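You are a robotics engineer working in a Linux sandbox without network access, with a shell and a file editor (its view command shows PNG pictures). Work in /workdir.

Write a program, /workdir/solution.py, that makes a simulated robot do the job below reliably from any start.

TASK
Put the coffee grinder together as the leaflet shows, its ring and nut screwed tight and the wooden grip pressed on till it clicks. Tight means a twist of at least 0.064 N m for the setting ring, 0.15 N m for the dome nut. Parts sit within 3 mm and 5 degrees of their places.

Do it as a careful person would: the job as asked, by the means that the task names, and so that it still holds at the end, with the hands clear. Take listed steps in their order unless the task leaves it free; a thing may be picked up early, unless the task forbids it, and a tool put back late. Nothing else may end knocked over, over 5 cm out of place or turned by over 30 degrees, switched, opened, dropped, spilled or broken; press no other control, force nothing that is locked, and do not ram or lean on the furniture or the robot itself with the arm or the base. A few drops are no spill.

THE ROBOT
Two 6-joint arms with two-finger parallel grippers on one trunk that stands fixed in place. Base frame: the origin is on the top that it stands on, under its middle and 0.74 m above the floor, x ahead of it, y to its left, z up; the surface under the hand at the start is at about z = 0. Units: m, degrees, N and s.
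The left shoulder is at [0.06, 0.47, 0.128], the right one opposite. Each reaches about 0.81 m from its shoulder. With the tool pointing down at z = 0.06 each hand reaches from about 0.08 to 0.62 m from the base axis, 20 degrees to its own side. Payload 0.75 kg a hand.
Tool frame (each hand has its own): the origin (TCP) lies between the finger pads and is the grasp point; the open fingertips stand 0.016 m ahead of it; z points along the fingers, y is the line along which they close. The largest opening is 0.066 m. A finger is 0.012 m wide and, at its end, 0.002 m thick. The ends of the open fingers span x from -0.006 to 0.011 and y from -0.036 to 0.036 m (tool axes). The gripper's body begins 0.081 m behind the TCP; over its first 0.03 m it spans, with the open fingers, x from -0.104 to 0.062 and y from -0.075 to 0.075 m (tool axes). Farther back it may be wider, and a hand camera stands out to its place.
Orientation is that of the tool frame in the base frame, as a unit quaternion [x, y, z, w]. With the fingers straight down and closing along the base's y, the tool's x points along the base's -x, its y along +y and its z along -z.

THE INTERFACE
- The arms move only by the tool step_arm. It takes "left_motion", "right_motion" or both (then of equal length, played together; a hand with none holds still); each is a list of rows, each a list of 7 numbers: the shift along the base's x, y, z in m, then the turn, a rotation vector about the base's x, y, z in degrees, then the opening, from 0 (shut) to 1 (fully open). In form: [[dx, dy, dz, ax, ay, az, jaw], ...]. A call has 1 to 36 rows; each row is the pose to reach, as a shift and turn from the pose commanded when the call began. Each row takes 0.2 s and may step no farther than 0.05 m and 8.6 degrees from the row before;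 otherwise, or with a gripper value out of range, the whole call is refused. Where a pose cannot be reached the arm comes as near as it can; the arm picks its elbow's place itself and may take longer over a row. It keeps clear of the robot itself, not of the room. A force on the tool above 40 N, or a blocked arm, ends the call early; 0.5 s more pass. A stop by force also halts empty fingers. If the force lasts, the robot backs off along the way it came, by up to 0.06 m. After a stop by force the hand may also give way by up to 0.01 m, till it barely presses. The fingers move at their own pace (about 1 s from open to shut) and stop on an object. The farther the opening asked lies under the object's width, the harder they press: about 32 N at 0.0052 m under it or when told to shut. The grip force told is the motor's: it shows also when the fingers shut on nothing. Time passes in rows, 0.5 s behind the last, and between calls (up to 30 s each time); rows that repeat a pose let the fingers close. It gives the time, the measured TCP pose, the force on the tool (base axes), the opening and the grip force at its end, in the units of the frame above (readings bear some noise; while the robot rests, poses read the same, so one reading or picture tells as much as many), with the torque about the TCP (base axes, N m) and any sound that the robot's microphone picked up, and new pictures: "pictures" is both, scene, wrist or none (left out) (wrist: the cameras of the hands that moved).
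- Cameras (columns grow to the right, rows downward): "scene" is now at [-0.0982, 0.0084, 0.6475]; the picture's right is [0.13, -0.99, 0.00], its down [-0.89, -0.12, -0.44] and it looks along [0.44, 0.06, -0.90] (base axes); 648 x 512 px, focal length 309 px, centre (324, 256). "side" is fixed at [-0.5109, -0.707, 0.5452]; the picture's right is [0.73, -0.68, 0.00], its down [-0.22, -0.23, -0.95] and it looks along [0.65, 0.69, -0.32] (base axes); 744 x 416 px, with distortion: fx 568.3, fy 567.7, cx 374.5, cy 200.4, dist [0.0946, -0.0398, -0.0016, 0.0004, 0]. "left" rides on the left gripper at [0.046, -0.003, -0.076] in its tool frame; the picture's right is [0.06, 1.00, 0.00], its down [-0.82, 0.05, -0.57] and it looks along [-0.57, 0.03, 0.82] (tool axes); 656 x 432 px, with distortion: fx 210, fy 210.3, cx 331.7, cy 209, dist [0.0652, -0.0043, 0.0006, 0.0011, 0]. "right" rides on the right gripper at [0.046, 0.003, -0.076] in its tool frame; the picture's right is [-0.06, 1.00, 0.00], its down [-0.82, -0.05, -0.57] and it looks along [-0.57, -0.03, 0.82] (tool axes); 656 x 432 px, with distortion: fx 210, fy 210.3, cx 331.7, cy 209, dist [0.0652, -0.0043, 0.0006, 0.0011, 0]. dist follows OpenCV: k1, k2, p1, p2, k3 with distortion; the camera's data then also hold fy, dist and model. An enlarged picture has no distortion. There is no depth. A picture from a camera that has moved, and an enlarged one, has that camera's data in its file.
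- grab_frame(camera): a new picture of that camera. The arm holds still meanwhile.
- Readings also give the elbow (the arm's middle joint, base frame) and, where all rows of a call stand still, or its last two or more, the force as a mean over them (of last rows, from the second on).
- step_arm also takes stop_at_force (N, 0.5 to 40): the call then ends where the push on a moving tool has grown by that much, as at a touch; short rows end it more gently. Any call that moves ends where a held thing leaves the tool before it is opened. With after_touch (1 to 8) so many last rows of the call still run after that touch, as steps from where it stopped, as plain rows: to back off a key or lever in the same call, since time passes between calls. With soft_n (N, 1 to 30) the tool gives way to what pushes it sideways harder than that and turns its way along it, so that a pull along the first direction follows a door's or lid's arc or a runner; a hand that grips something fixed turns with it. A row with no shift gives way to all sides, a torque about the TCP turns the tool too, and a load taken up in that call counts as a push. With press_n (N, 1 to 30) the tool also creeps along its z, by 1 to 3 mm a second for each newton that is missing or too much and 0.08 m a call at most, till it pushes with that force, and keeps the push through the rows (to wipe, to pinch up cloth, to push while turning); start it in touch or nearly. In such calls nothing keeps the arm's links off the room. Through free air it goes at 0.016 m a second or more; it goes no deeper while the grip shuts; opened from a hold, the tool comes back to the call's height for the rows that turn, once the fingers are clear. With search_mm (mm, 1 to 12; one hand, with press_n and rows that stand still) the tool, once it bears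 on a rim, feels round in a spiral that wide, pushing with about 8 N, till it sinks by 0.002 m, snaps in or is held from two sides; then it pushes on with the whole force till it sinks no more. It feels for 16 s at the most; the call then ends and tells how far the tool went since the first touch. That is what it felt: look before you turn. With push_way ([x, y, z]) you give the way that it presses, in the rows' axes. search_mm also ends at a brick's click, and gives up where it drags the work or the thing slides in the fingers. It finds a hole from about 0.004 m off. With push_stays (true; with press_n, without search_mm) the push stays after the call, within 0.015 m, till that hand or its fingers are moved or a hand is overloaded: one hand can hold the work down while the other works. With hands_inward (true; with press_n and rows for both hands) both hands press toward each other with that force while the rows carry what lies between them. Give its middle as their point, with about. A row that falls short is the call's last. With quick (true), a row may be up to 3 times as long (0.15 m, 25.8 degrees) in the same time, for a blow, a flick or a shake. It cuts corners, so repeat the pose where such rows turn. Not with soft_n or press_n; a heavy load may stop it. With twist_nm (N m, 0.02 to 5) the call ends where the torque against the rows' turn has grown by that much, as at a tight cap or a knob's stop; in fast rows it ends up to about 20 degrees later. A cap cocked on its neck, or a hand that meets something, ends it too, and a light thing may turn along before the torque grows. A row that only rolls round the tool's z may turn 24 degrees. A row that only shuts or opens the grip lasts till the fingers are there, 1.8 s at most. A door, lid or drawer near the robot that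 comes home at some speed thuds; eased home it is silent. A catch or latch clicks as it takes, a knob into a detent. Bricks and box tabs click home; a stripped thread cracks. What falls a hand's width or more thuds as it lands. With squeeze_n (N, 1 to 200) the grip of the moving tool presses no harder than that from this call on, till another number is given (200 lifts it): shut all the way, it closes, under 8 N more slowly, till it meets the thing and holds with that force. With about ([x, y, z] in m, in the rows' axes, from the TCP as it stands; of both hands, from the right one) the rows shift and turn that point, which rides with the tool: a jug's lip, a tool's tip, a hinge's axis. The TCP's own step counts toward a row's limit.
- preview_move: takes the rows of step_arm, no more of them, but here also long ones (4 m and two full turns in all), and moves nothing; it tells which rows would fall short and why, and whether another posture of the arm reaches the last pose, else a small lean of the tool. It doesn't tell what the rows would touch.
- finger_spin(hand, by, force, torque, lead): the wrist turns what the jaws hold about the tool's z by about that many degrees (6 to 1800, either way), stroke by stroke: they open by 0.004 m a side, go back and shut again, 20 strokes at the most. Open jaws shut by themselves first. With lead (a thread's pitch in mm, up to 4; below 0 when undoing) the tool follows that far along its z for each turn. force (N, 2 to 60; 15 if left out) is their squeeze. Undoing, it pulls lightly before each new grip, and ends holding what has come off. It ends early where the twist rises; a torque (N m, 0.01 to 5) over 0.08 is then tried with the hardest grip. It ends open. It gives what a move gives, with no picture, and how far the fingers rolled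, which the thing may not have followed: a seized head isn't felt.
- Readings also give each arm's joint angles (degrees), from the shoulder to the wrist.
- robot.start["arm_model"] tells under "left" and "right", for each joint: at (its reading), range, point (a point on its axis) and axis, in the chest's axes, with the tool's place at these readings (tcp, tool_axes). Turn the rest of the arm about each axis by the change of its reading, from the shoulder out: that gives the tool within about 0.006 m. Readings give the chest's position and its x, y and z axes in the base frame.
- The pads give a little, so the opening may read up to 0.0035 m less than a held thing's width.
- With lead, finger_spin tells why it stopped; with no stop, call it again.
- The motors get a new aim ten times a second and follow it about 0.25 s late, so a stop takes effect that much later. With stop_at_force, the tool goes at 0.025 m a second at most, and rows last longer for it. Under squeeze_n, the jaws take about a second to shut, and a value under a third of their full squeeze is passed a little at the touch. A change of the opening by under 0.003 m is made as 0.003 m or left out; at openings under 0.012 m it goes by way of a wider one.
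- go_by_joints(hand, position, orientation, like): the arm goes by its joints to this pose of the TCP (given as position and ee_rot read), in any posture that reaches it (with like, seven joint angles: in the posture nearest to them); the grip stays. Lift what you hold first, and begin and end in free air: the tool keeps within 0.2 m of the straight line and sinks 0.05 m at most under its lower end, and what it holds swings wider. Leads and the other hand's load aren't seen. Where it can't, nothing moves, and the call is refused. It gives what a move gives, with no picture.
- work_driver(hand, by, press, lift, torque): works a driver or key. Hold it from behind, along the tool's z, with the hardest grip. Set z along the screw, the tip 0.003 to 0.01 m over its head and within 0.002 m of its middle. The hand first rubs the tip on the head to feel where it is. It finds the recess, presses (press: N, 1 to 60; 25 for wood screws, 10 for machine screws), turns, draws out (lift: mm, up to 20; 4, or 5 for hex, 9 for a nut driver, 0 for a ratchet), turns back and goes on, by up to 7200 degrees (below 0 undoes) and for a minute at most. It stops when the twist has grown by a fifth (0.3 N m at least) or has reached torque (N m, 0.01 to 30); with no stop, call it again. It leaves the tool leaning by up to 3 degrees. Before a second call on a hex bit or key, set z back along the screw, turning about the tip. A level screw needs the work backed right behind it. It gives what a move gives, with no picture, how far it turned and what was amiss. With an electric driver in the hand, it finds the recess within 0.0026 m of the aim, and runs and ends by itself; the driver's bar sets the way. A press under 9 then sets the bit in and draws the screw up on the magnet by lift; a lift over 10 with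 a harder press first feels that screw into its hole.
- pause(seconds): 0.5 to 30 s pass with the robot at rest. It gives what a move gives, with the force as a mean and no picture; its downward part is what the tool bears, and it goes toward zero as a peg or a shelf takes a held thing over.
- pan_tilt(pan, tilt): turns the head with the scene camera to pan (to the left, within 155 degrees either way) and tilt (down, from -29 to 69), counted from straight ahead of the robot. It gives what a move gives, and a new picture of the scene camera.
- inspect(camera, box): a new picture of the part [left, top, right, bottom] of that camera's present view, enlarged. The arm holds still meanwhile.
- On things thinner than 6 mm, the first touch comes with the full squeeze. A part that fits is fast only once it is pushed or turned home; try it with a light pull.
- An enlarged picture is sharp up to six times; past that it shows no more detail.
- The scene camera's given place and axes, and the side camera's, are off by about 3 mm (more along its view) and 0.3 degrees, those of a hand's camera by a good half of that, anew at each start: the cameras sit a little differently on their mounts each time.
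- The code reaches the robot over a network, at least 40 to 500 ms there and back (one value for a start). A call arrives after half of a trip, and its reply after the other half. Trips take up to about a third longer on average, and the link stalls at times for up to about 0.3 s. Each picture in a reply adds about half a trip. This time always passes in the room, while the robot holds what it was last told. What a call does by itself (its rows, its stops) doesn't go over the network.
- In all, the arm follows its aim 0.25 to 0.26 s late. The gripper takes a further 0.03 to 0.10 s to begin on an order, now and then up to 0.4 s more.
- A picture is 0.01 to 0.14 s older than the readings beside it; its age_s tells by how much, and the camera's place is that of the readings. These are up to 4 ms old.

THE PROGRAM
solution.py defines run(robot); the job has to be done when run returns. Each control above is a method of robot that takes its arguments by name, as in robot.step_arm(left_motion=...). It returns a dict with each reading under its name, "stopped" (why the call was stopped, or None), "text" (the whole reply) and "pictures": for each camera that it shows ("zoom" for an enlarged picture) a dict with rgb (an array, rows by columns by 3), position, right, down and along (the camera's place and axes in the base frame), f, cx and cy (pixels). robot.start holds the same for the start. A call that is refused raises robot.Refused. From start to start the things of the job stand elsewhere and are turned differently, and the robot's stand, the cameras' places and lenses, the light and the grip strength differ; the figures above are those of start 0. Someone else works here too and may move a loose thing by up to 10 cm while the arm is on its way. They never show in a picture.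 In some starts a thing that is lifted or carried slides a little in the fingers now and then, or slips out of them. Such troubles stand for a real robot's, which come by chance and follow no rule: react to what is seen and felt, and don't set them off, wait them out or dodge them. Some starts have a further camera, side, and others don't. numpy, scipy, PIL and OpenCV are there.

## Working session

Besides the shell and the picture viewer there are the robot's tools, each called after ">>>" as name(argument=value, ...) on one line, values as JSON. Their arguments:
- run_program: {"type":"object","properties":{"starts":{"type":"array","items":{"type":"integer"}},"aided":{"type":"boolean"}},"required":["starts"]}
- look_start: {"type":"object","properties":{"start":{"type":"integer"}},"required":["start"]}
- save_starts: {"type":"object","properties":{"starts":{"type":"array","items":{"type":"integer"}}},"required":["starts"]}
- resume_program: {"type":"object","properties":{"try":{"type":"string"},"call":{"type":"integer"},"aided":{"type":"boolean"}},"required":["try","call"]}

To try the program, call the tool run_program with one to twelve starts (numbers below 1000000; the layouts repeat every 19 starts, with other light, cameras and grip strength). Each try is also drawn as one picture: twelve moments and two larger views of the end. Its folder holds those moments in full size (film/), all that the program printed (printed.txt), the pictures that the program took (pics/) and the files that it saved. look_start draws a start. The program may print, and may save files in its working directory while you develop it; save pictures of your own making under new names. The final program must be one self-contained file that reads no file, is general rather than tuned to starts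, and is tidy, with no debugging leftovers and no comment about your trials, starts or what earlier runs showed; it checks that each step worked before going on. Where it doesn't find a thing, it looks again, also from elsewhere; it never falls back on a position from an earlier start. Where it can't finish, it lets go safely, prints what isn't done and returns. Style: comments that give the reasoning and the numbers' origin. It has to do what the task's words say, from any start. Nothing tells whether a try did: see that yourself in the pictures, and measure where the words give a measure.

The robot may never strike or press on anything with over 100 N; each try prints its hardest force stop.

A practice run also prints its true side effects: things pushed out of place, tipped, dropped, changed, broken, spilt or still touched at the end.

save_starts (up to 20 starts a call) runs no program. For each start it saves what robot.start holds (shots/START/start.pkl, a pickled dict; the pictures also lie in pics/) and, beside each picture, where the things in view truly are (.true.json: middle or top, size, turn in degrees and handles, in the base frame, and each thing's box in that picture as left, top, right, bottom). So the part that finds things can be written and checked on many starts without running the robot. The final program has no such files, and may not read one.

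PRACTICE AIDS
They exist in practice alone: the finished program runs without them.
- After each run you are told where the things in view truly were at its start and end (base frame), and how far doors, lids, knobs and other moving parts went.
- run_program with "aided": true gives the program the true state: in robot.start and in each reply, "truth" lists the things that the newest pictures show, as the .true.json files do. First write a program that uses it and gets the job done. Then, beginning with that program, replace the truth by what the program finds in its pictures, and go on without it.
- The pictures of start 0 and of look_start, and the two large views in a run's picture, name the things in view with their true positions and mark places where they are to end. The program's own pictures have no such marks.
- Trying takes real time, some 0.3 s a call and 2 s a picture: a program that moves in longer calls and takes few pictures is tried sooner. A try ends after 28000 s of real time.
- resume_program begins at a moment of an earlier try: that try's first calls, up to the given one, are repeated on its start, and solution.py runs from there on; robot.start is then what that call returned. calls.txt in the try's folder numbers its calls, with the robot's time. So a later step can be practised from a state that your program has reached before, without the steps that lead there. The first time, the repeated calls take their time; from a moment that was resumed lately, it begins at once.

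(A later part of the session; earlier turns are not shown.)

```bash
cd /workdir/dev; wc -l src/*.py; cat src/50_arm.py
```

```text
    99 src/10_geo.py
   272 src/20_vis.py
   146 src/30_parts.py
    74 src/40_belief.py
   304 src/50_arm.py
   243 src/60_cell.py
   317 src/70_hands.py
   349 src/75_find.py
   125 src/78_room.py
   469 src/80_steps.py
    74 src/90_run.py
  2472 total
# ---------------------------------------------------------------------------------------------
# The arms
# ---------------------------------------------------------------------------------------------

# Link lengths (m) and joint ranges from the arm model. The ranges are cut by a few degrees,
# since the aims lead the joints. The robot refuses to swing a shoulder inward beyond 77 degrees.
UPPER_ARM, FOREARM, HAND = np.array([0.06, 0, 0.3]), 0.3, 0.1997
LOWEST, HIGHEST = rad([-100, -45, 27, -170, 8, -162]), rad([76.3, 66, 172, 170, 120, 162])
FOLDED = rad([-14.5, 89.3, 0, 105.2])  # the middle joints when the hand is high and near its shoulder
WIDEST = 0.066
GRIP_POINT = np.array([0.0025, 0, 0.0145])  # in the tool frame, just behind the middle of the fingertips
CAMERA_PLACE = {'left': (0.0465, -0.0028, -0.0761), 'right': (0.0464, 0.0028, -0.0761)}


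class Trouble(Exception):
    """A step didn't go as planned. Its patience is how often the same trouble is worth another try."""
    patience = 3


class Missing(Trouble):
    """A thing isn't seen from anywhere."""
    patience = 1


def hand_at(point, facing, lean=0.0):
    """The tool's pose with the fingertips at a point, pointing down but leaning the way it faces.
    The hand's camera is at its back and looks that way."""
    axes = rz(facing) @ ry(np.pi - lean)
    return pose(point - axes @ GRIP_POINT, axes)


@functools.cache
def hand_balls(opening):
    """The hand as balls (x, y, z, radius) in the tool frame."""
    balls = []
    for z in (16, 10, 2, -8, -20, -34, -48, -62, -76):
        corners = finger_section(z, opening)
        for x, y, _ in np.r_[corners, (corners[::2] + corners[1::2]) / 2]:
            balls += [(x, y, z, 0.04 * (16 - z)), (x, -y, z, 0.04 * (16 - z))]
    balls += [(x, y, -96, 20) for x in (-20, 20) for y in range(-63, 64, 21)]  # the rail
    balls += [(x, y, -100, 24) for x in (-85, -60, -35) for y in (-10, 10)] + [(-75, 0, -135, 30)]  # the bracket
    balls += [(46, 0, -84, 23)] + [(0, 0, z, 42) for z in (-130, -165, -200)]  # the camera and the wrist
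    return np.array(balls) * MM


class Arm:
    """One arm. Its joints are read with errors of several degrees, which the belief learns; poses here are true ones."""

    def __init__(self, cell, name):
        self.cell, self.name, self.side = cell, name, -1 if name == 'left' else 1
        self.shoulder = np.array([0.06, -0.47 * self.side, 0.128])
        self.command, self.command_known = self.reading(), False
        self.opening, self.load, self.calibrated = WIDEST, None, False
        self.trim, self.trim_doubt = np.zeros((6, 2)), np.tile(np.diag(rad([0.15, 0.1]) ** 2), (6, 1, 1))
        camera = Picture(cell.robot.start['pictures'][name]).pose
        self.mount = pose(CAMERA_PLACE[name], (inv(self.reading()) @ camera)[:3, :3])
        self.picture_offsets = [gap(camera @ inv(self.mount), self.reading())]
        cell.belief.put(name + ' joints', np.zeros(6), np.diag(rad([0.5, 0.5, 0.5, 2.5, 3, 2.5]) ** 2))
        cell.belief.put(name + ' base', np.eye(4), spread([9, 9, 4], 0.05))
        cell.belief.put(name + ' camera', self.mount, spread(1.7, 0.2))

    def __repr__(self):
        return self.name + ' hand'

    # Kinematics

    def links(self, q):
        """The elbow's place and the tool's pose."""
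        heading = rz(self.side * q[0])
        elbow = self.shoulder + heading @ ry(q[1]) @ UPPER_ARM
        forearm = heading @ ry(q[1] + q[2])
        axes = forearm @ rz(self.side * q[3]) @ ry(q[4]) @ rz(self.side * q[5])
        return elbow, pose(elbow + FOREARM * forearm[:, 2] + HAND * axes[:, 2], axes)

    def solve(self, frame):
        """The joint angles for a pose, with the elbow up. Out of reach the arm is stretched."""
        wrist = frame[:3, 3] - HAND * frame[:3, 2] - self.shoulder
        upper, crook = norm(UPPER_ARM), np.arctan2(UPPER_ARM[0], UPPER_ARM[2])
        bend = np.arccos(np.clip((wrist @ wrist - upper ** 2 - FOREARM ** 2) / (2 * upper * FOREARM), -1, 1))
        rise = np.arctan2(norm(wrist[:2]), wrist[2]) - np.arctan2(FOREARM * np.sin(bend), upper + FOREARM * np.cos(bend))
        rest = (rz(bearing(wrist)) @ ry(rise + bend)).T @ frame[:3, :3]
        return np.array([self.side * bearing(wrist), rise - crook, bend + crook, self.side * bearing(rest[:2, 2]),
                         np.arccos(np.clip(rest[2, 2], -1, 1)), self.side * np.arctan2(rest[2, 1], -rest[2, 0])])

    def reading(self):
        now = self.cell.readings
        return pose(now[self.name + '_position'], Rotation.from_quat(now[self.name + '_ee_rot']).as_matrix())

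    def joints(self):
        return self.solve(self.reading())

    def width(self):
        return self.cell.readings[self.name + '_grip_width']

    def tool(self, q=None, values=None):
        values = self.cell.belief.values if values is None else values
        q = self.joints() if q is None else q
        return values[self.name + ' base'] @ self.links(q + values[self.name + ' joints'])[1]

    def joints_for(self, frame):
        values = self.cell.belief.values
        return self.solve(inv(values[self.name + ' base']) @ frame) - values[self.name + ' joints']

    def reaches(self, frame):
        q = self.joints_for(frame)
        return bool(np.all((q > LOWEST) & (q < HIGHEST)))

    def balls(self, q, opening, load=None):
        """The forearm, the hand and what it holds (a part and its pose in the hand) as balls in the room."""
        balls = hand_balls(round(opening, 3))
        if load:
            balls = np.r_[balls, np.column_stack([apply(load[1], load[0].hull), np.zeros(len(load[0].hull))])]
        tool, elbow = self.tool(q), self.links(q)[0]
        forearm = np.linspace(apply(tool, (0, 0, -HAND)), elbow, 7)[1:]
        return np.r_[np.column_stack([apply(tool, balls[:, :3]), balls[:, 3]]), np.column_stack([forearm, np.full(6, 0.032)])]

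    def carried(self):
        return (self.load, self.cell.belief.values[self.load]) if self.load else None

    # Motion

    def lag(self, q, ways):
        """How far each joint comes to rest from its aim after moving up (1), down (-1) or not at all.
        Sag and friction grow with the weight on the shoulder and the elbow; the trim is learned on the way."""
        out = 0.06 * np.cos(q[1]) + 0.3 * np.sin(q[1]) + 0.3 * np.sin(q[1] + q[2])
        fore = 0.3 * np.sin(q[1] + q[2])
        sag = rad([0, 0.33 + 1.95 * out, 1.3 * fore, 0, 0, 0])
        friction = rad([0.18, 0.17 + 1.95 * out, 0.12 + 1.1 * fore, 0.17, 0.28, 0.25])
        return sag + self.trim[:, 0] - ways * (friction + self.trim[:, 1])

    def send(self, frames, **options):
        """Commands the poses in turn. Tells whether the arm went through them all."""
        dense = [self.command]
        for frame in frames:
            start, step = dense[-1], gap(dense[-1], frame)
            count = int(max(norm(step[:3]) / 0.048, norm(step[3:]) / rad(8.4))) + 1
            dense += [nudged(start, step * (k + 1) / count) for k in range(count)]
        for first in range(1, len(dense), 21):  # less than half a turn in one call
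            chunk = dense[first:first + 21]
            steps = [gap(self.command, frame) for frame in chunk]
            rows = [[*step[:3].tolist(), *deg(step[3:]).tolist(), float(self.opening / WIDEST)] for step in steps]
            reply = self.cell.call('step_arm', **{self.name + '_motion': rows}, **options)
            self.command = chunk[-1]
            if self.load and self.width() < self.load.width_at(inv(self.carried()[1])) / 3:
                self.command, self.command_known, part = self.reading(), False, self.load
                self.cell.lose(part)
                raise Trouble(f'the {part} has slipped out of the fingers')
            if reply['stopped'] or 'out of reach' in reply['text']:
                self.command, self.command_known = self.reading(), False
                return False
            if 'press_n' in options:
                self.command, self.command_known = self.reading(), False
        return True

    def follow(self, path, free=True, **options):
        """Takes the joints along a path, each aim leading its joint by the lag. At the end the aims
        go to where the joints carry no friction, or they would creep on."""
        start = at = self.joints()
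        ways, aims = np.zeros(6), []
        for q in path:
            moves = np.abs(q - at) > rad(0.05)
            ways, at = np.where(moves, np.sign(q - at), ways), np.where(moves, q, at)
            aims.append(at - self.lag(at, ways))
        aims += [aims[-1]] * 2 + [at - self.lag(at, 0)]
        done = self.send([self.links(q)[1] for q in aims], **options)
        self.trim_doubt += np.diag(rad([0.02, 0.015]) ** 2) * (1 + 30 * np.abs(at - start)[1:3].sum())
        if done and free:
            # A Kalman step for each joint that was to move; every move also ends 0.12 degrees off at random.
            slope = np.column_stack([np.abs(ways), -ways])
            shared = np.einsum('jab,jb->ja', self.trim_doubt, slope)
            gain = shared / (np.sum(shared * slope, axis=1, keepdims=True) + rad(0.12) ** 2)
            self.trim += gain * np.clip(self.joints() - at, -rad(0.8), rad(0.8))[:, None]
            self.trim_doubt -= gain[:, :, None] * shared[:, None]
        return done

    def line(self, frame, speed=0.1, **options):
        """Goes straight to a pose."""
        start = self.tool()
        step = gap(start, frame)
        count = int(max(norm(step[:3]) / (0.2 * speed), norm(step[3:]) / rad(6))) + 1
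        path = [self.joints_for(nudged(start, step * (k + 1) / count)) for k in range(count)]
        if np.any(np.abs(np.diff([self.joints()] + path, axis=0)) > rad(40)) or np.any((path < LOWEST - rad(5)) | (path > HIGHEST + rad([0.7, 3, 3, 3, 3, 3]))):
            raise Trouble(f'the {self} cannot go straight there')
        return self.follow(path, **options)

    def miss(self, frame, point=GRIP_POINT):
        """How far a point of the tool is from where it would be at the given pose."""
        return apply(self.tool(), point) - apply(frame, point)

    def settle(self, frame, within, point=GRIP_POINT, height=1.5 * MM, tries=6):
        """Every move ends about half a millimetre off at random, so it is repeated till it is good."""
        for _ in range(tries):
            miss = self.miss(frame, point)
            if norm(miss[:2]) < within and abs(miss[2]) < height and norm(gap(self.tool(), frame)[3:]) < rad(0.8):
                return True
            if not self.line(frame):
                raise Trouble(f'the {self} met something')
        return False

    def grip(self, opening, squeeze=200):
        self.opening = float(np.clip(opening, 0, WIDEST))
        self.send([self.command] * 2, squeeze_n=squeeze)
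        self.trim_doubt[1:3, 0, 0] += rad(0.15) ** 2  # the load may change

    def roll(self):
        return self.side * self.joints()[5]

    def turn(self, angle, **options):
        """Rolls the last joint alone, so that the hand stays where it is."""
        count = int(abs(angle) / rad(7)) + 1
        return self.send([self.command @ pose(axes=rz(each)) for each in np.linspace(0, angle, count + 1)[1:]] + [self.command @ pose(axes=rz(angle))], **options)

    def bears(self):
        """The upward force on the tool."""
        return self.cell.readings[self.name + '_contact_force'][2]

    def twist(self):
        """The torque against a clockwise turn, as the motors tell it."""
        return -np.dot(self.cell.readings[self.name + '_wrist_torque'], self.reading()[:3, 2])

    def resume(self):
        """After a stop the commanded pose isn't known well; a move by joints sets it anew."""
        if not self.command_known:
            q = self.joints()
            frame = self.links(q - self.lag(q, 0))[1]
            like = deg(np.insert(q, 2, 0)).tolist()
            try:
                self.cell.call('go_by_joints', hand=self.name, position=frame[:3, 3].tolist(),
                               orientation=Rotation.from_matrix(frame[:3, :3]).as_quat().tolist(), like=like)
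                self.command, self.command_known = frame, True
            except self.cell.robot.Refused:
                pass

    # Finding a way

    def room(self, path):
        """The least distance to anything at each of the joint angles."""
        opening = max(self.width(), self.opening)
        return self.cell.distance(np.array([self.balls(q, opening, self.carried()) for q in path]), (self,))

    def raised(self, q, height, bow):
        """Joint angles that lift the tool to a height, drawn in as far as that takes. It rises
        straight (0), or in a bow toward the shoulder (1) or away from the grinder (2)."""
        frame, corners = self.tool(q), [q]
        inward = unit((self.shoulder - frame[:3, 3]) * (1, 1, 0))
        if bow:
            frame = shifted(frame, 0.05 * (inward if bow == 1 else unit((frame - self.cell.frame_of(BODY))[:3, 3] * (1, 1, 0))))
        rise = max(height - frame[2, 3], 0)
        for up in np.linspace(0, rise, int(np.ceil(rise / 0.075)) + 1)[1:]:
            frames = (shifted(frame, UP * up + inward * back) for back in np.arange(0, 0.3, 0.03))
            corners += [self.joints_for(each) for each in itertools.islice(filter(self.reaches, frames), 1)]
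        return corners

    def between(self, corners):
        """Joint angles along the corners, in steps that fit a row."""
        path = []
        for a, b in zip(corners, corners[1:]):
            marks = [self.links(q)[1] for q in np.linspace(a, b, 7)]
            steps = np.array([gap(*pair) for pair in zip(marks, marks[1:])])
            count = int(6 * max(norm(steps[:, :3], axis=1).max() / 0.042, norm(steps[:, 3:], axis=1).max() / rad(8))) + 1
            path += list(np.linspace(a, b, count + 1)[1:]) if np.abs(a - b).max() > 1e-6 else []
        return path or [corners[-1]]

    def way_to(self, goal):
        """The lowest way that keeps 25 mm from everything, or else the widest. Near its ends it may be as tight as they are."""
        start = self.joints()
        ends = self.room([start, goal])
        places = [self.tool(q)[:3, 3] for q in (start, goal)]
        options = []
        for bow, height, route in itertools.product(range(2 + (BODY in self.cell.carriers)), (0, *np.arange(0.1, 0.4, 0.04)), range(3)):
            up, down = self.raised(start, height, bow), self.raised(goal, height, bow)[::-1]
            far, near = sorted((up[-1], down[0]), key=lambda q: -q[1])
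            # Straight across, or swinging round at the shorter reach, or folded up as when parked.
            across = [[], [np.r_[far[0], near[1:]]], [np.r_[q[0], FOLDED, q[5]] for q in (up[-1], down[0])]][route]
            path = self.between(up + across + down)
            checks = np.array([q for pair in zip([start] + path, path) for q in np.linspace(*pair, 3)[1:]])
            passed = np.array([self.tool(q)[:3, 3] for q in checks])
            needed = np.min([end - 3 * MM + 0.08 * norm(passed - place, axis=1) for end, place in zip(ends, places)], axis=0)
            room = self.room(checks)
            options.append((np.min(room - np.minimum(needed, 0.025)), room.min(), path))
            if options[-1][0] >= 0:
                break
        spare, least, path = max(options, key=lambda option: option[0])
        if spare < -0.012 and least < 0.004:
            raise Trouble(f'the {self} finds no free way')
        return path

    def travel(self, frame, opening=None):
        """Goes to a pose through free air."""
        if not self.reaches(frame):
            raise Trouble(f'the {self} does not reach there')
        self.resume()
        if opening is not None and not self.load:
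            self.opening = min(opening, WIDEST)
        path = self.way_to(self.joints_for(frame))
        before = path[-2] if len(path) > 1 else self.joints()
        if not self.follow(path[:-1] + [before + (path[-1] - before) * share for share in (0.6, 0.9, 1)]):
            raise Trouble(f'the {self} was stopped on its way')

    def park(self):
        """Swings the hand out to its own side, where it hides nothing from the head."""
        frame = self.tool(np.r_[rad(-50), FOLDED, 0])
        if norm(self.miss(frame)) > 0.05:
            self.travel(frame)
```

```bash
cd /workdir/dev; cat src/60_cell.py
```

```text
# ---------------------------------------------------------------------------------------------
# The table, and looking at it
# ---------------------------------------------------------------------------------------------

# The robot's own bulk: the head's mast, which leans back, and the foot of each arm.
ROBOT_BLOCKS = np.array([post(54, 0, 35), post(40, 35, 80), post(26, 80, 200, x=-15), post(28, 200, 330, x=-45)]
                        + [b for y in (470, -470) for b in (post(100, 0, 20, 60, y), post(72, 20, 175, 60, y), block(-140, 0, y - 55, y + 55, 0, 75))])
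# The robot's guard keeps a hand farther from the arms' feet than their bulk does (mapped with preview_move).
GUARDED = np.array([b for y in (470, -470) for b in (post(120, 0, 60, 60, y), post(104, 60, 93, 60, y))])
TABLE = 'table'


def block_distance(points, blocks):
    """From points to the nearest of the blocks; negative inside."""
    beyond = np.abs(points[..., None, :] - blocks[:, :3]) - blocks[:, 3:6]
    flat = beyond[..., :2] + blocks[:, 6:]
    flat = norm(np.maximum(flat, 0), axis=-1) + np.minimum(flat.max(axis=-1), 0) - blocks[:, 6]
    return (np.hypot(np.maximum(flat, 0), np.maximum(beyond[..., 2], 0)) + np.minimum(np.maximum(flat, beyond[..., 2]), 0)).min(axis=-1)


class Cell:
    """The robot with what it knows of its table."""

    def __init__(self, robot):
        self.robot, self.readings, self.belief = robot, robot.start, Belief()
        self.belief.put('scene camera', np.eye(4), spread([2, 2, 4], 0.3))
        self.lenses = {name: {key: value for key, value in data.items() if key != 'rgb'} | {'size': np.array(data['rgb'].shape[1::-1])}
                       for name, data in robot.start['pictures'].items()}
        self.head = Picture(robot.start['pictures']['scene']).pose
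        self.left, self.right = self.arms = Arm(self, 'left'), Arm(self, 'right')
        self.carriers = {}  # for each part that has been found: the arm or part that its pose is counted from, or None
        self.lost = {*PARTS, BOARD}
        self.upset = {}  # for each part that went astray, and so may have fallen over: its last pose
        self.clutter = np.zeros((0, 7))
        self.failed = []  # grasps that went wrong, as (part, arm, the tool's axes on the part)
        self.snaps, self.fresh = 0, True

    def call(self, name, **arguments):
        reply = getattr(self.robot, name)(**arguments)
        self.snaps += 'snap' in reply['text']
        self.fresh = 'left_position' in reply
        if self.fresh:
            self.readings = reply
        return reply

    # Where things are

    def frame_of(self, thing, values=None, joints=None):
        """The pose of a part, of an arm's tool or, for None, of the room."""
        values = self.belief.values if values is None else values
        if thing is None:
            return np.eye(4)
        if thing in self.arms:
            return thing.tool((joints or {}).get(thing), values)
        return self.frame_of(self.carriers[thing], values, joints) @ values[thing]

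    def note(self, part, frame, doubt):
        self.carriers[part] = None
        self.lost.discard(part)
        self.belief.put(part, frame, 0)
        self.belief.loosen(part, doubt, part.shape.middle)

    def lose(self, part):
        self.hand_over(part, None, spread(3, 3))
        self.lost.add(part)
        self.upset[part] = self.frame_of(part)

    def things(self):
        return [part for part, carrier in self.carriers.items() if part not in self.lost and carrier not in self.lost]

    def mounted(self):
        return [part for part in PARTS if self.carriers.get(part) is BODY]

    def hand_over(self, part, carrier, doubt):
        """From now on the part rides with the carrier. The doubt, in the room's axes, is what the change adds."""
        joints = {arm: arm.joints() for arm in self.arms}
        self.belief.derive(part, lambda values: inv(self.frame_of(carrier, values, joints)) @ self.frame_of(part, values, joints))
        self.carriers[part] = carrier
        both = np.kron(np.eye(2), self.frame_of(carrier)[:3, :3])
        self.belief.loosen(part, both.T @ doubt @ both, part.hold)
        for arm in self.arms:
            arm.load = next((held for held, by in self.carriers.items() if by is arm), None)

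    def presume(self, part, frame, shift, turn):
        """Takes in that the part is near a pose on its carrier, within so many mm (where it is held) and degrees."""
        self.belief.learn(lambda values: values[part] @ pose(part.hold), frame @ pose(part.hold), np.linalg.inv(spread(shift, turn)))

    @contextlib.contextmanager
    def supposing(self, part, frame):
        """For planning as if a loose part stood elsewhere."""
        real = self.belief.values
        self.belief.values = {**real, part: frame}
        try:
            yield
        finally:
            self.belief.values = real

    def distance(self, balls, without):
        """For each set of balls the least distance to the table, the things on it and the robot."""
        points, radii = balls[..., :3], balls[..., 3]
        low, high = points.min(axis=(0, 1)) - 0.08, points.max(axis=(0, 1)) + 0.08
        near = np.all((self.clutter[:, :3] + self.clutter[:, 3:6] > low) & (self.clutter[:, :3] - self.clutter[:, 3:6] < high), axis=1)
        least = block_distance(points, np.r_[ROBOT_BLOCKS, GUARDED, self.clutter[near]])
        if TABLE not in without:
            least = np.minimum(least, points[..., 2])
        for part in self.things():
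            frame, carrier = self.frame_of(part), self.carriers[part]
            middle = apply(frame, part.shape.middle)
            if part not in without and not (carrier in self.arms and carrier in without) and norm(middle - np.clip(middle, low, high)) < part.shape.reach:
                least = np.minimum(least, block_distance(apply(inv(frame), points), part.blocks))
        for other in self.arms:
            if other not in without:
                theirs = other.balls(other.joints(), other.width())
                theirs = theirs[np.all((theirs[:, :3] > low) & (theirs[:, :3] < high), axis=1)][::-1][:120]
                if len(theirs):
                    least = np.minimum(least, (norm(points[..., None, :] - theirs[:, :3], axis=-1) - theirs[:, 3]).min(axis=-1))
        return (least - radii).min(axis=-1)

    # Looking

    def eye(self, arm, picture=None):
        """A camera's true pose as a function of the belief's values: the head's, or that on an arm."""
        if arm is None:
            given = picture.pose if picture else self.head
            return lambda values: given @ values['scene camera']
        q = self.joints_at(arm, picture)[arm]
        return lambda values: arm.tool(q, values) @ values[arm.name + ' camera']

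    def joints_at(self, arm, picture):
        """Both arms' joints when a picture was taken. A hand's camera tells its arm's pose more finely than the readings do."""
        joints = {each: each.joints() for each in self.arms}
        if arm and picture:
            joints[arm] = arm.solve(nudged(picture.pose @ inv(arm.mount), np.median(arm.picture_offsets, axis=0)))
        return joints

    def picture(self, arm, points=None, margin=0.0):
        """A picture, enlarged to the given points of the room if there are any. None if they are out of view."""
        name = arm.name if arm else 'scene'
        fresh = self.fresh
        if points is None:
            data = self.call('grab_frame', camera=name)['pictures'][name]
        else:
            lens, seen = self.lenses[name], apply(inv(self.eye(arm)(self.belief.values)), points)
            if seen[:, 2].min() < 0.01:
                return None
            flat = seen[:, :2] / seen[:, 2:]
            flat = flat * (1 + lens.get('dist', [0])[0] * np.sum(flat ** 2, axis=1, keepdims=True))
            pixels = flat * lens['f'] + (lens['cx'], lens['cy'])
            spare = margin * lens['f'] / seen[:, 2].mean() + 2
            low, high = np.maximum(pixels.min(axis=0) - spare, 0), np.minimum(pixels.max(axis=0) + spare, lens['size'])
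            if np.any(high - low < 6):
                return None
            half = lens['size'] / 2 * max(1 / 6, np.max((high - low) / lens['size']))
            middle = np.clip((low + high) / 2, half, lens['size'] - half)
            data = self.call('inspect', camera=name, box=np.round(np.r_[middle - half, middle + half]).astype(int).tolist())['pictures']['zoom']
        picture = Picture(data)
        if arm and fresh:
            arm.picture_offsets.append(gap(picture.pose @ inv(arm.mount), arm.reading()))
        return picture

    def in_front(self, part, eye, joints):
        """What may hide the part, with its pose in the camera's frame."""
        back, others = inv(eye), []
        things = [(other.shape, self.frame_of(other, None, joints)) for other in self.things() if other is not part]
        things += [(fingers(round(arm.width(), 4)), self.frame_of(arm, None, joints)) for arm in self.arms]
        middle = apply(back @ self.frame_of(part, None, joints), part.shape.middle)
        for shape, frame in things:
            theirs = apply(back @ frame, shape.middle)
            along = np.clip(theirs @ unit(middle), 0, norm(middle) + part.shape.reach)
            if norm(theirs - along * unit(middle)) < shape.reach + part.shape.reach * along / norm(middle):
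                others.append((shape, back @ frame))
        return others

    def fit(self, arm, picture, part, least=0.45):
        """Fits a part in a picture, as far from its expected pose as the doubt allows. Gives the share of
        its outline that was found and the fitted pose, and learns from the fit if the share is at least as given."""
        eye, joints = self.eye(arm, picture), self.joints_at(arm, picture)

        def view(values):
            return inv(eye(values)) @ self.frame_of(part, values, joints)

        expected, doubt = self.belief.expect(view)
        if picture.f[0] / norm(apply(expected, part.shape.middle)) > 7 / MM:  # finer than the shapes are known
            picture = picture.shrunk(2)
        slop = spread(0.03, 0.03) if self.carriers[part] is arm else spread(0.2, 0.1)
        doubt = doubt + slop
        others = self.in_front(part, eye(self.belief.values), joints)
        ray, axis = unit(expected[:3, 3]), expected[:3, 2]
        depth = np.sqrt(ray @ doubt[:3, :3] @ ray)
        aside = np.sqrt(max(np.trace(doubt[:3, :3]) - depth ** 2, 0) / 2)
        turn = np.sqrt(axis @ doubt[3:, 3:] @ axis)
        tilt = np.sqrt(max(np.trace(doubt[3:, 3:]) - turn ** 2, 0) / 2)
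        slack = np.clip(3 * (aside + max(tilt, turn * bool(part.repeats)) * part.shape.reach), 0.7 * MM, 1.2 * MM + 0.05 * part.shape.reach)
        starts = [expected]
        if aside > 0.4 * MM:
            depths = steps_within(2.5 * depth, 0.05 * norm(expected[:3, 3]))
            turns = steps_within(min(2.5 * turn, np.pi / part.repeats), min(rad(12), 3 * MM / norm(part.shape.size[:2] / 2))) if part.repeats else [0]
            guesses = [shifted(expected @ pose(axes=rz(angle)), ray * further) for further in depths for angle in turns]
            starts += [frame for _, frame in search(picture, part.shape, guesses, 3.5 * aside + MM, others)]
        fits = []
        for start in starts:
            frame, score, told = refine([picture], part.shape, start, expected, doubt, others, slack)
            step = gap(expected, frame)
            surprise = step @ np.linalg.solve(doubt, step)
            fits.append((score - max(surprise - 12, 0) / 100, frame, told, np.linalg.solve(doubt, step), surprise))
        score, frame, told, pull, surprise = max(fits, key=lambda item: item[0])
        self.last_fit = (arm, picture, part, frame, expected, others, score, surprise, aside)
        if score >= least:
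            self.belief.learn(view, frame, told, pull, slop)
        return score, eye(self.belief.values) @ frame

    def look(self, arm, part, least=0.45):
        """Takes an enlarged picture of a part and fits it there. Tells whether it was seen."""
        _, doubt = self.belief.expect(lambda values: inv(self.eye(arm)(values)) @ self.frame_of(part, values))
        picture = self.picture(arm, apply(self.frame_of(part), part.hull), 3 * np.sqrt(np.linalg.eigvalsh(doubt[:3, :3])[-1]) + 3 * MM)
        return picture is not None and self.fit(arm, picture, part, least)[0] >= least

    def in_sight(self, arm, picture, part):
        """How many points of a part's outline a picture should show, and what share of the outline that is."""
        eye = self.eye(arm, picture)(self.belief.values)
        outline = Outline(picture, part.shape, inv(eye) @ self.frame_of(part), self.in_front(part, eye, None), most=10 ** 6)
        return len(outline.points), len(outline.points) / max(outline.whole, 1)

    def learn_mount(self, arm):
        """The fingers show where a hand's camera sits."""
        shape = fingers(arm.width(), 45)
        picture = self.picture(arm, apply(arm.tool(), shape.corners[shape.corners[:, 2] > 0]), 0.012)

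        def view(values):
            return inv(values[arm.name + ' camera'])

        expected, doubt = self.belief.expect(view)
        starts = [expected] + [frame for _, frame in search(picture, shape, [expected], 6 * MM)]
        frame, score, told = max((refine([picture], shape, start, expected, doubt, slack=3 * MM) for start in starts), key=lambda fit: fit[1])
        self.last_fit = (arm, picture, Part('fingers', [slab(0, 1, 0, 1, 0, 1)], []), frame, expected, (), score, 0, 0)
        self.last_fit[2].shape = shape
        if score > 0.5:
            self.belief.learn(view, frame, told, np.linalg.solve(doubt, gap(expected, frame)), spread(0.2, 0.05))


def steps_within(limit, step):
    count = int(limit / step + 0.5)
    return np.arange(-count, count + 1) * step
```

```bash
cd /workdir/dev; cat src/70_hands.py
```

```text
# ---------------------------------------------------------------------------------------------
# Taking and leaving
# ---------------------------------------------------------------------------------------------

SPARE, LOOSE = 0.016, 0.010  # how much wider than a part the fingers open to take it, and to let it go
LEANS = (0, 15, -15, 30, -30, 45)
YAWS = rad(np.arange(0, 360, 30))
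KEEP_OUT = 0.105  # a hand needs this much room from the grinder's axis to take something off the table


def backed(frame, distance):
    return shifted(frame, -distance * frame[:3, 2])


def burden(cell, arm, frames, opening, without=()):
    """How awkward it is for the hand to be at these poses: near things, or near the end of a joint's
    range. Infinite where it can't be. Only the fingertips may come right down to the table."""
    path = []
    for frame in frames:
        path.append(arm.joints_for(frame))
        if np.any((path[-1] < LOWEST) | (path[-1] > HIGHEST)):
            return np.inf
    balls = np.array([arm.balls(q, min(opening, WIDEST)) for q in path])
    if np.min(balls[..., 2] - 1.25 * balls[..., 3]) < -MM:
        return np.inf
    room = cell.distance(balls, (TABLE, *cell.arms, *without))
    spare = np.minimum(path - LOWEST, HIGHEST - path) / rad([5, 10, 25, 10, 12, 40])
    strain = np.sum(np.maximum(1 - spare, 0) ** 2, axis=1).max() + 0.05 * abs(path[0][5])
    return strain + np.mean(np.maximum(1 - room / 0.012, 0) ** 2) * 4 if room.min() > MM else np.inf


def is_handy(frame, slope=0.3):
    """Whether the hand points down within 60 degrees, with its fingers closing about level."""
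    return frame[2, 2] < -0.49 and abs(frame[2, 1]) < slope


def dip(lean):
    """A leaning fingertip has one corner lower."""
    return max(6.1 * np.sin(lean), -4 * np.sin(lean)) * MM


def grasps(part, edges=False):
    """Ways to take a part, the plainest first: a cost, the tool's pose on the part as the fingers shut,
    and its pose afterwards. A hand that is tipped to one side pulls the part straight between its pads."""
    options = []
    for hold, tip in [(part.holds[0], tip) for tip in rad([0, 9, -9])] + [(hold, 0) for hold in part.edges * edges]:
        for lean, facing in itertools.product(rad(LEANS[:-1] if part is SHAFT else LEANS), hold.facings):
            held = hand_at(hold.point + UP * dip(lean), facing, lean)
            cost = abs(lean) / rad(30) + 2.5 * bool(tip) + 2 * (hold is not part.holds[0])
            options.append((cost, held @ pose(GRIP_POINT, rx(tip)) @ pose(-GRIP_POINT), held))
    return sorted(options, key=lambda option: option[0])


def fallen_grasps(part, frame):
    """The same for a part that has fallen over. The hand comes from its top end or from its foot. Square to
    its axis the fingers reach 3 mm deeper, or they would have it by their very tips; the hopper has no room for that."""
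    options = []
    for lean in rad(np.arange(-180, 180, 7.5)):
        point, _, facings = part.holds[int(np.cos(lean) < 0)]
        point = np.r_[point[:2], max(point[2], 3 * MM + dip(lean))]
        if len(facings) > 8:
            facings = rad(ALL_ROUND) + bearing(frame[2])
        for facing in facings if part is not HOPPER or abs(np.cos(lean)) > 0.49 else ():
            held = backed(hand_at(point, facing, lean), -3 * MM * np.sin(lean) ** 4)
            tool = frame @ held
            if is_handy(tool, 0.6):
                options.append(((np.pi - lean_of(tool)) / rad(45) + 8 * abs(tool[2, 1]), held, held))
    return sorted(options, key=lambda option: option[0])


def way_out(frame, part, grasp):
    """The direction in which an open hand leaves a part, and how far the part reaches beyond the
    fingertips that way. It goes up from a part that stands, and back along its fingers from a fallen one."""
    out = UP if is_upright(frame) else -(frame @ grasp)[:3, 2]
    return out, max(np.max((apply(frame, part.hull) - apply(frame @ grasp, GRIP_POINT)) @ out), 0.01)


def best_way(cell, part, goals, without=(), limit=np.inf, edges=False):
    """The easiest way to take a part and bring it to one of the goals, which are lists of its poses.
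    Gives the arm, the grasp's two poses and the goal's key, or None."""
    frame, known = cell.frame_of(part), {}
    least, best = limit, None
    for (cost, grasp, held), arm in itertools.product(grasps(part, edges) if is_upright(frame) else fallen_grasps(part, frame), cell.arms):
        if cost >= least:
            break
        keys = [key for key, goal in goals.items() if is_handy(goal[0] @ held)]
        out, above = way_out(frame, part, grasp)
        picks = [shifted(frame @ grasp, shift) for shift in (out * 0.002, out * 0.015, out * (above + 0.03), UP * 0.03)]
        cost += 1.5 * sum(failure[:2] == (part, arm) and norm(rotvec(failure[2].T @ grasp[:3, :3])) < rad(25) for failure in cell.failed)
        cost += burden(cell, arm, picks, part.width_at(grasp) + SPARE, (part, *without)) if keys else np.inf
        for key in keys:
            if cost >= least:
                break
            puts = [each @ held for each in goals[key]]
            same = (arm, *np.round(puts[0].ravel(), 3))  # a round part comes to the same pose in many ways
            if same not in known:
                known[same] = burden(cell, arm, puts, part.width_at(grasp) + LOOSE, (part, *without)) + 4 * abs(puts[0][2, 1])
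            if cost + known[same] < least:
                least, best = cost + known[same], (arm, (grasp, held), key)
    return best


def make_way(cell, *busy):
    for arm in cell.arms:
        if arm not in busy:
            arm.park()


def close_on(cell, arm, part, grasp, held):
    """Comes down on a part, looking twice on the way, and shuts the fingers."""
    def aim(up):
        return shifted(cell.frame_of(part) @ grasp, out * up)

    width, (out, above) = part.width_at(grasp), way_out(cell.frame_of(part), part, grasp)
    make_way(cell, arm)
    cell.failed.append((part, arm, grasp[:3, :3]))  # should the part be needed again, another grasp is tried first
    arm.travel(aim(above + 0.03), width + SPARE)
    cell.belief.loosen(part, spread([1.5, 1.5, 0], [0, 0, 2 if part is BODY else 7]), part.shape.middle)
    for up in (above + 0.008, 2 * MM):
        if not cell.look(arm, part, least=0.4):
            cell.lose(part)
            raise Trouble(f'the {part} is not where it was')
        if not arm.line(aim(up), speed=0.06):
            raise Trouble(f'the {arm} met something over the {part}')
    arm.settle(aim(0), 1.5 * MM, height=1.2 * MM)
    arm.grip(0)
    if abs(arm.width() - width + 1.5 * MM) > 5 * MM:
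        arm.grip(width + SPARE)
        arm.line(aim(above + 0.03))
        cell.lose(part)
        raise Trouble(f'the fingers missed the {part}')
    cell.hand_over(part, arm, spread([1, 1, 0.7], [2, 2, 4]))
    cell.belief.loosen(part, spread(0, [deg(norm(gap(grasp, held)[3:])), 0, 0]), part.hold)
    cell.presume(part, inv(held), [9, 0.4, 9], [1.5, 9, 9])  # the fingers centre what they take


def see_load(cell, arm):
    """Sees how the part lies in the hand. It may have slid, swung between the pads and rolled about its own axis."""
    part = arm.load
    for shift, turn in ((1.3, [0.7, 2.5, 1.5]), (3, [1, 7, 6])):
        frame = cell.belief.values[part]
        cell.belief.loosen(part, spread([shift, 0.2, shift], turn) + spread(0, [0, 0, 4], frame), apply(inv(frame), GRIP_POINT))
        if cell.look(arm, part, least=0.4):
            return True
    return False


def lift_clear(cell, arm):
    """Lifts the load off any peg, socket or shaft that it is on."""
    frame = cell.frame_of(arm.load)
    on_grinder = norm((frame - cell.frame_of(BODY))[:2, 3]) < 0.1 and frame[2, 3] > 0.05
    arm.line(shifted(arm.tool(), UP * max(grinder_top(cell) + 0.01 - frame[2, 3] if on_grinder else 0.032, 0)), speed=0.05, free=not on_grinder)


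def take(cell, arm, part, grasp):
    close_on(cell, arm, part, *grasp)
    lift_clear(cell, arm)
    see_load(cell, arm)


def grinder_top(cell):
    return max(cell.frame_of(part)[2, 3] + part.height for part in (BODY, *cell.mounted()))


def lower(cell, arm, aim, floor):
    """Lowers the load in short strides till it bears on something. The arm is soft, so a stride
    presses with a few newtons only; in free air it trails by up to 4 mm and reads up to 4 N.
    aim(up) is the tool's pose with the load that high over its place. Gives the height reached."""
    def height():
        return (arm.tool() @ cell.belief.values[arm.load] - aim(0) @ cell.belief.values[arm.load])[2, 3]

    up = height()
    while up > floor:
        up = max(up - 0.005, floor)
        arm.line(aim(up), speed=0.03, free=False)
        if height() - up > 0.005 or height() - up > 0.002 and arm.bears() > 6.5:
            break
    return height()


def let_go(cell, arm, carrier, clear):
    """Opens the fingers and lifts their tips to a height."""
    part = arm.load
    cell.hand_over(part, carrier, spread([0.7, 0.7, 1], 1.5))
    arm.grip(arm.width() + LOOSE)
    if not is_upright(cell.frame_of(part)):
        arm.line(backed(arm.tool(), 0.025), speed=0.05)
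    arm.line(shifted(arm.tool(), UP * max(clear - apply(arm.tool(), GRIP_POINT)[2], 0.02)), speed=0.07)


def footprint(blocks, frame=np.eye(4)):
    """Blocks as upright rods that fill them: x, y, the top's height and the radius."""
    rods = []
    for x, y, z, a, b, h, r in blocks:
        grid = [np.linspace(r - half, half - r, int((half - r) / 0.008) + 1 + (half > r)) for half in (a, b)]
        rods += [(x + u, y + v, z + h, r) for u, v in itertools.product(*grid)]
    rods = np.array(rods)
    return np.column_stack([apply(frame, rods[:, :3]), rods[:, 3]])


def footprints(cell):
    """Those of all that stands on the table, with the robot and the clutter under the key None."""
    loose = [part for part in cell.things() if cell.carriers[part] is None]
    return {None: footprint(np.r_[ROBOT_BLOCKS, cell.clutter])} | {part: footprint(part.blocks, cell.frame_of(part)) for part in loose}


def free_spots(cell, part, bodies=()):
    """Places on the table with room around the part, clear of the grinder's poses, the handiest first."""
    rods = np.concatenate([rods for thing, rods in footprints(cell).items() if thing is not part])
    radius = norm(((part.hull - part.shape.middle) @ cell.frame_of(part)[:3, :3].T)[:, :2], axis=1).max()
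    spots = []
    for x, y in itertools.product(np.arange(0.08, 0.5, 0.02), np.arange(-0.3, 0.56, 0.02)):
        room = np.min(np.hypot(rods[:, 0] - x, rods[:, 1] - y) - rods[:, 3] - 0.3 * rods[:, 2]) - radius
        apart = min(norm(body[:2, 3] - (x, y)) for body in (cell.frame_of(BODY), *bodies)) - radius
        near, far = sorted(norm(arm.shoulder[:2] - (x, y)) for arm in cell.arms)
        if room > 0.004 and apart > KEEP_OUT and 0.2 < near < 0.55:
            tight = max(0.04 - room, 0) * 6 + max(0.015 - room, 0) * 30 + max(KEEP_OUT + 0.02 - apart, 0) * 10
            spots.append((tight + max(far - 0.56, 0) + norm(cell.frame_of(part)[:2, 3] - (x, y)) / 2, x, y))
    return [np.array([x, y, 0]) for _, x, y in sorted(spots)]


def set_down(cell, arm, frame):
    """Puts the load on the table, or the shaft, which can't stand by itself, into its socket."""
    part = arm.load
    deep = 0.02 * (part is SHAFT and is_upright(frame))

    def aim(up):
        return shifted(cell.frame_of(BOARD) @ on_board if deep else frame, UP * up) @ inv(cell.belief.values[part])

    on_board = inv(cell.frame_of(BOARD)) @ frame if deep else None
    arm.travel(aim(deep + 0.03))
    see_load(cell, arm)
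    if deep:
        cell.look(arm, BOARD)
    arm.line(aim(deep + 0.008), speed=0.06)
    if deep:
        arm.settle(aim(deep + 0.008), MM, cell.belief.values[part][:3, 3])
    lower(cell, arm, aim, -3 * MM)
    let_go(cell, arm, None, apply(frame, part.hull)[:, 2].max() + 0.025)
    now = cell.frame_of(part)
    if is_upright(frame):
        cell.presume(part, pose((*now[:2, 3], frame[2, 3]), rz(yaw_of(now))), [9, 9, 0.3], [0.2, 0.2, 9])
    else:  # it may roll
        cell.belief.loosen(part, spread([4, 4, 1], [4, 4, 8]) + spread(0, [0, 0, 15], now), part.shape.middle)
    if not cell.look(arm, part, least=0.4 if is_upright(frame) else 0.6):
        cell.lose(part)
        raise Trouble(f'the {part} did not stay where it was put')


def resting(part, spot, axes):
    """The pose of a part that rests with its middle over a spot."""
    return pose(spot - axes @ part.shape.middle * (1, 1, 0) - UP * np.min(part.shape.corners @ axes[2]), axes)


def on_table(part, spot, yaws=YAWS, tilt=0):
    """Goals for setting a part down. Their keys are the yaw and, for a part that isn't on its foot,
    how it is rolled. It mustn't be propped up by a tab."""
    heights = {roll: resting(part, spot, ry(tilt) @ rz(roll))[2, 3] for roll in (rad(ALL_ROUND) if tilt else [0])}
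    rolls = [roll for roll, height in heights.items() if height < min(heights.values()) + MM]
    return {(yaw, roll): [shifted(resting(part, spot, rz(yaw) @ ry(tilt) @ rz(roll)), UP * up) for up in (0.002, 0.03)]
            for yaw in yaws for roll in rolls}


def carry(cell, part, places, way):
    arm, grasp, key = way
    take(cell, arm, part, grasp)
    set_down(cell, arm, shifted(places[key][0], -UP * 0.002))


def could_bring(cell, part, frame, goals, limit=4):
    with cell.supposing(part, frame):
        return best_way(cell, part, goals, limit=limit) is not None


def move_aside(cell, part, goals, bodies=()):
    """Stands a part on a free spot from which it can be brought to one of the goals. If the body is yet
    to be slid, that spot is clear of the given poses, and any such spot does at a pinch."""
    spots = free_spots(cell, part, bodies)
    for choosy, spot in itertools.product((True, False)[:1 + bool(bodies)], spots[:30] + spots[30::3] + spots[31::3]):
        if not best_way(cell, part, on_table(part, spot), edges=True):
            continue
        yaws = YAWS
        if choosy:
            with cell.supposing(BODY, bodies[-1] if bodies else cell.frame_of(BODY)):
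                good = [yaw for yaw in (YAWS if part.repeats else YAWS[:1]) if could_bring(cell, part, resting(part, spot, rz(yaw)), goals)]
            yaws = YAWS if good and not part.repeats else good
        places = on_table(part, spot, yaws)
        if way := best_way(cell, part, places, edges=True):
            return carry(cell, part, places, way)
    raise Trouble(f'neither hand can move the {part}')


def turn_up(cell, part, goals=None):
    """At the table a hand can turn a fallen part by a good right angle. If that doesn't bring it onto its
    foot, it is laid on its side, or at least elsewhere, so that the next move gets it further."""
    spots, now = free_spots(cell, part), lean_of(cell.frame_of(part))
    tilts = [tilt for tilt in part.tilts[part is SHAFT:] if now - rad(115) < tilt < now + rad(20)]
    for tilt, spot in itertools.product(tilts, spots[:6] + spots[6:200:8]):
        places = on_table(part, spot, YAWS, tilt)
        further = goals or on_table(part, spot, YAWS, part.tilts[int(tilt > rad(100))])
        while way := best_way(cell, part, places):
            if not tilt or could_bring(cell, part, places[way[2]][0], further, 5):
                return carry(cell, part, places, way)
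            places = {key: place for key, place in places.items() if key[0] != way[2][0]}
    raise Trouble(f'neither hand can stand the {part} up')


def fetch(cell, part, goals):
    """Takes a part so that it can be brought to one of the goals, by way of the table if need be.
    Gives the arm and the goal's key."""
    for _ in range(3):
        way = best_way(cell, part, goals)
        if way:
            take(cell, way[0], part, way[1])
            return way[0], way[2]
        (move_aside if is_upright(cell.frame_of(part)) else turn_up)(cell, part, goals)
    raise Trouble(f'neither hand can bring the {part} to its place')
```

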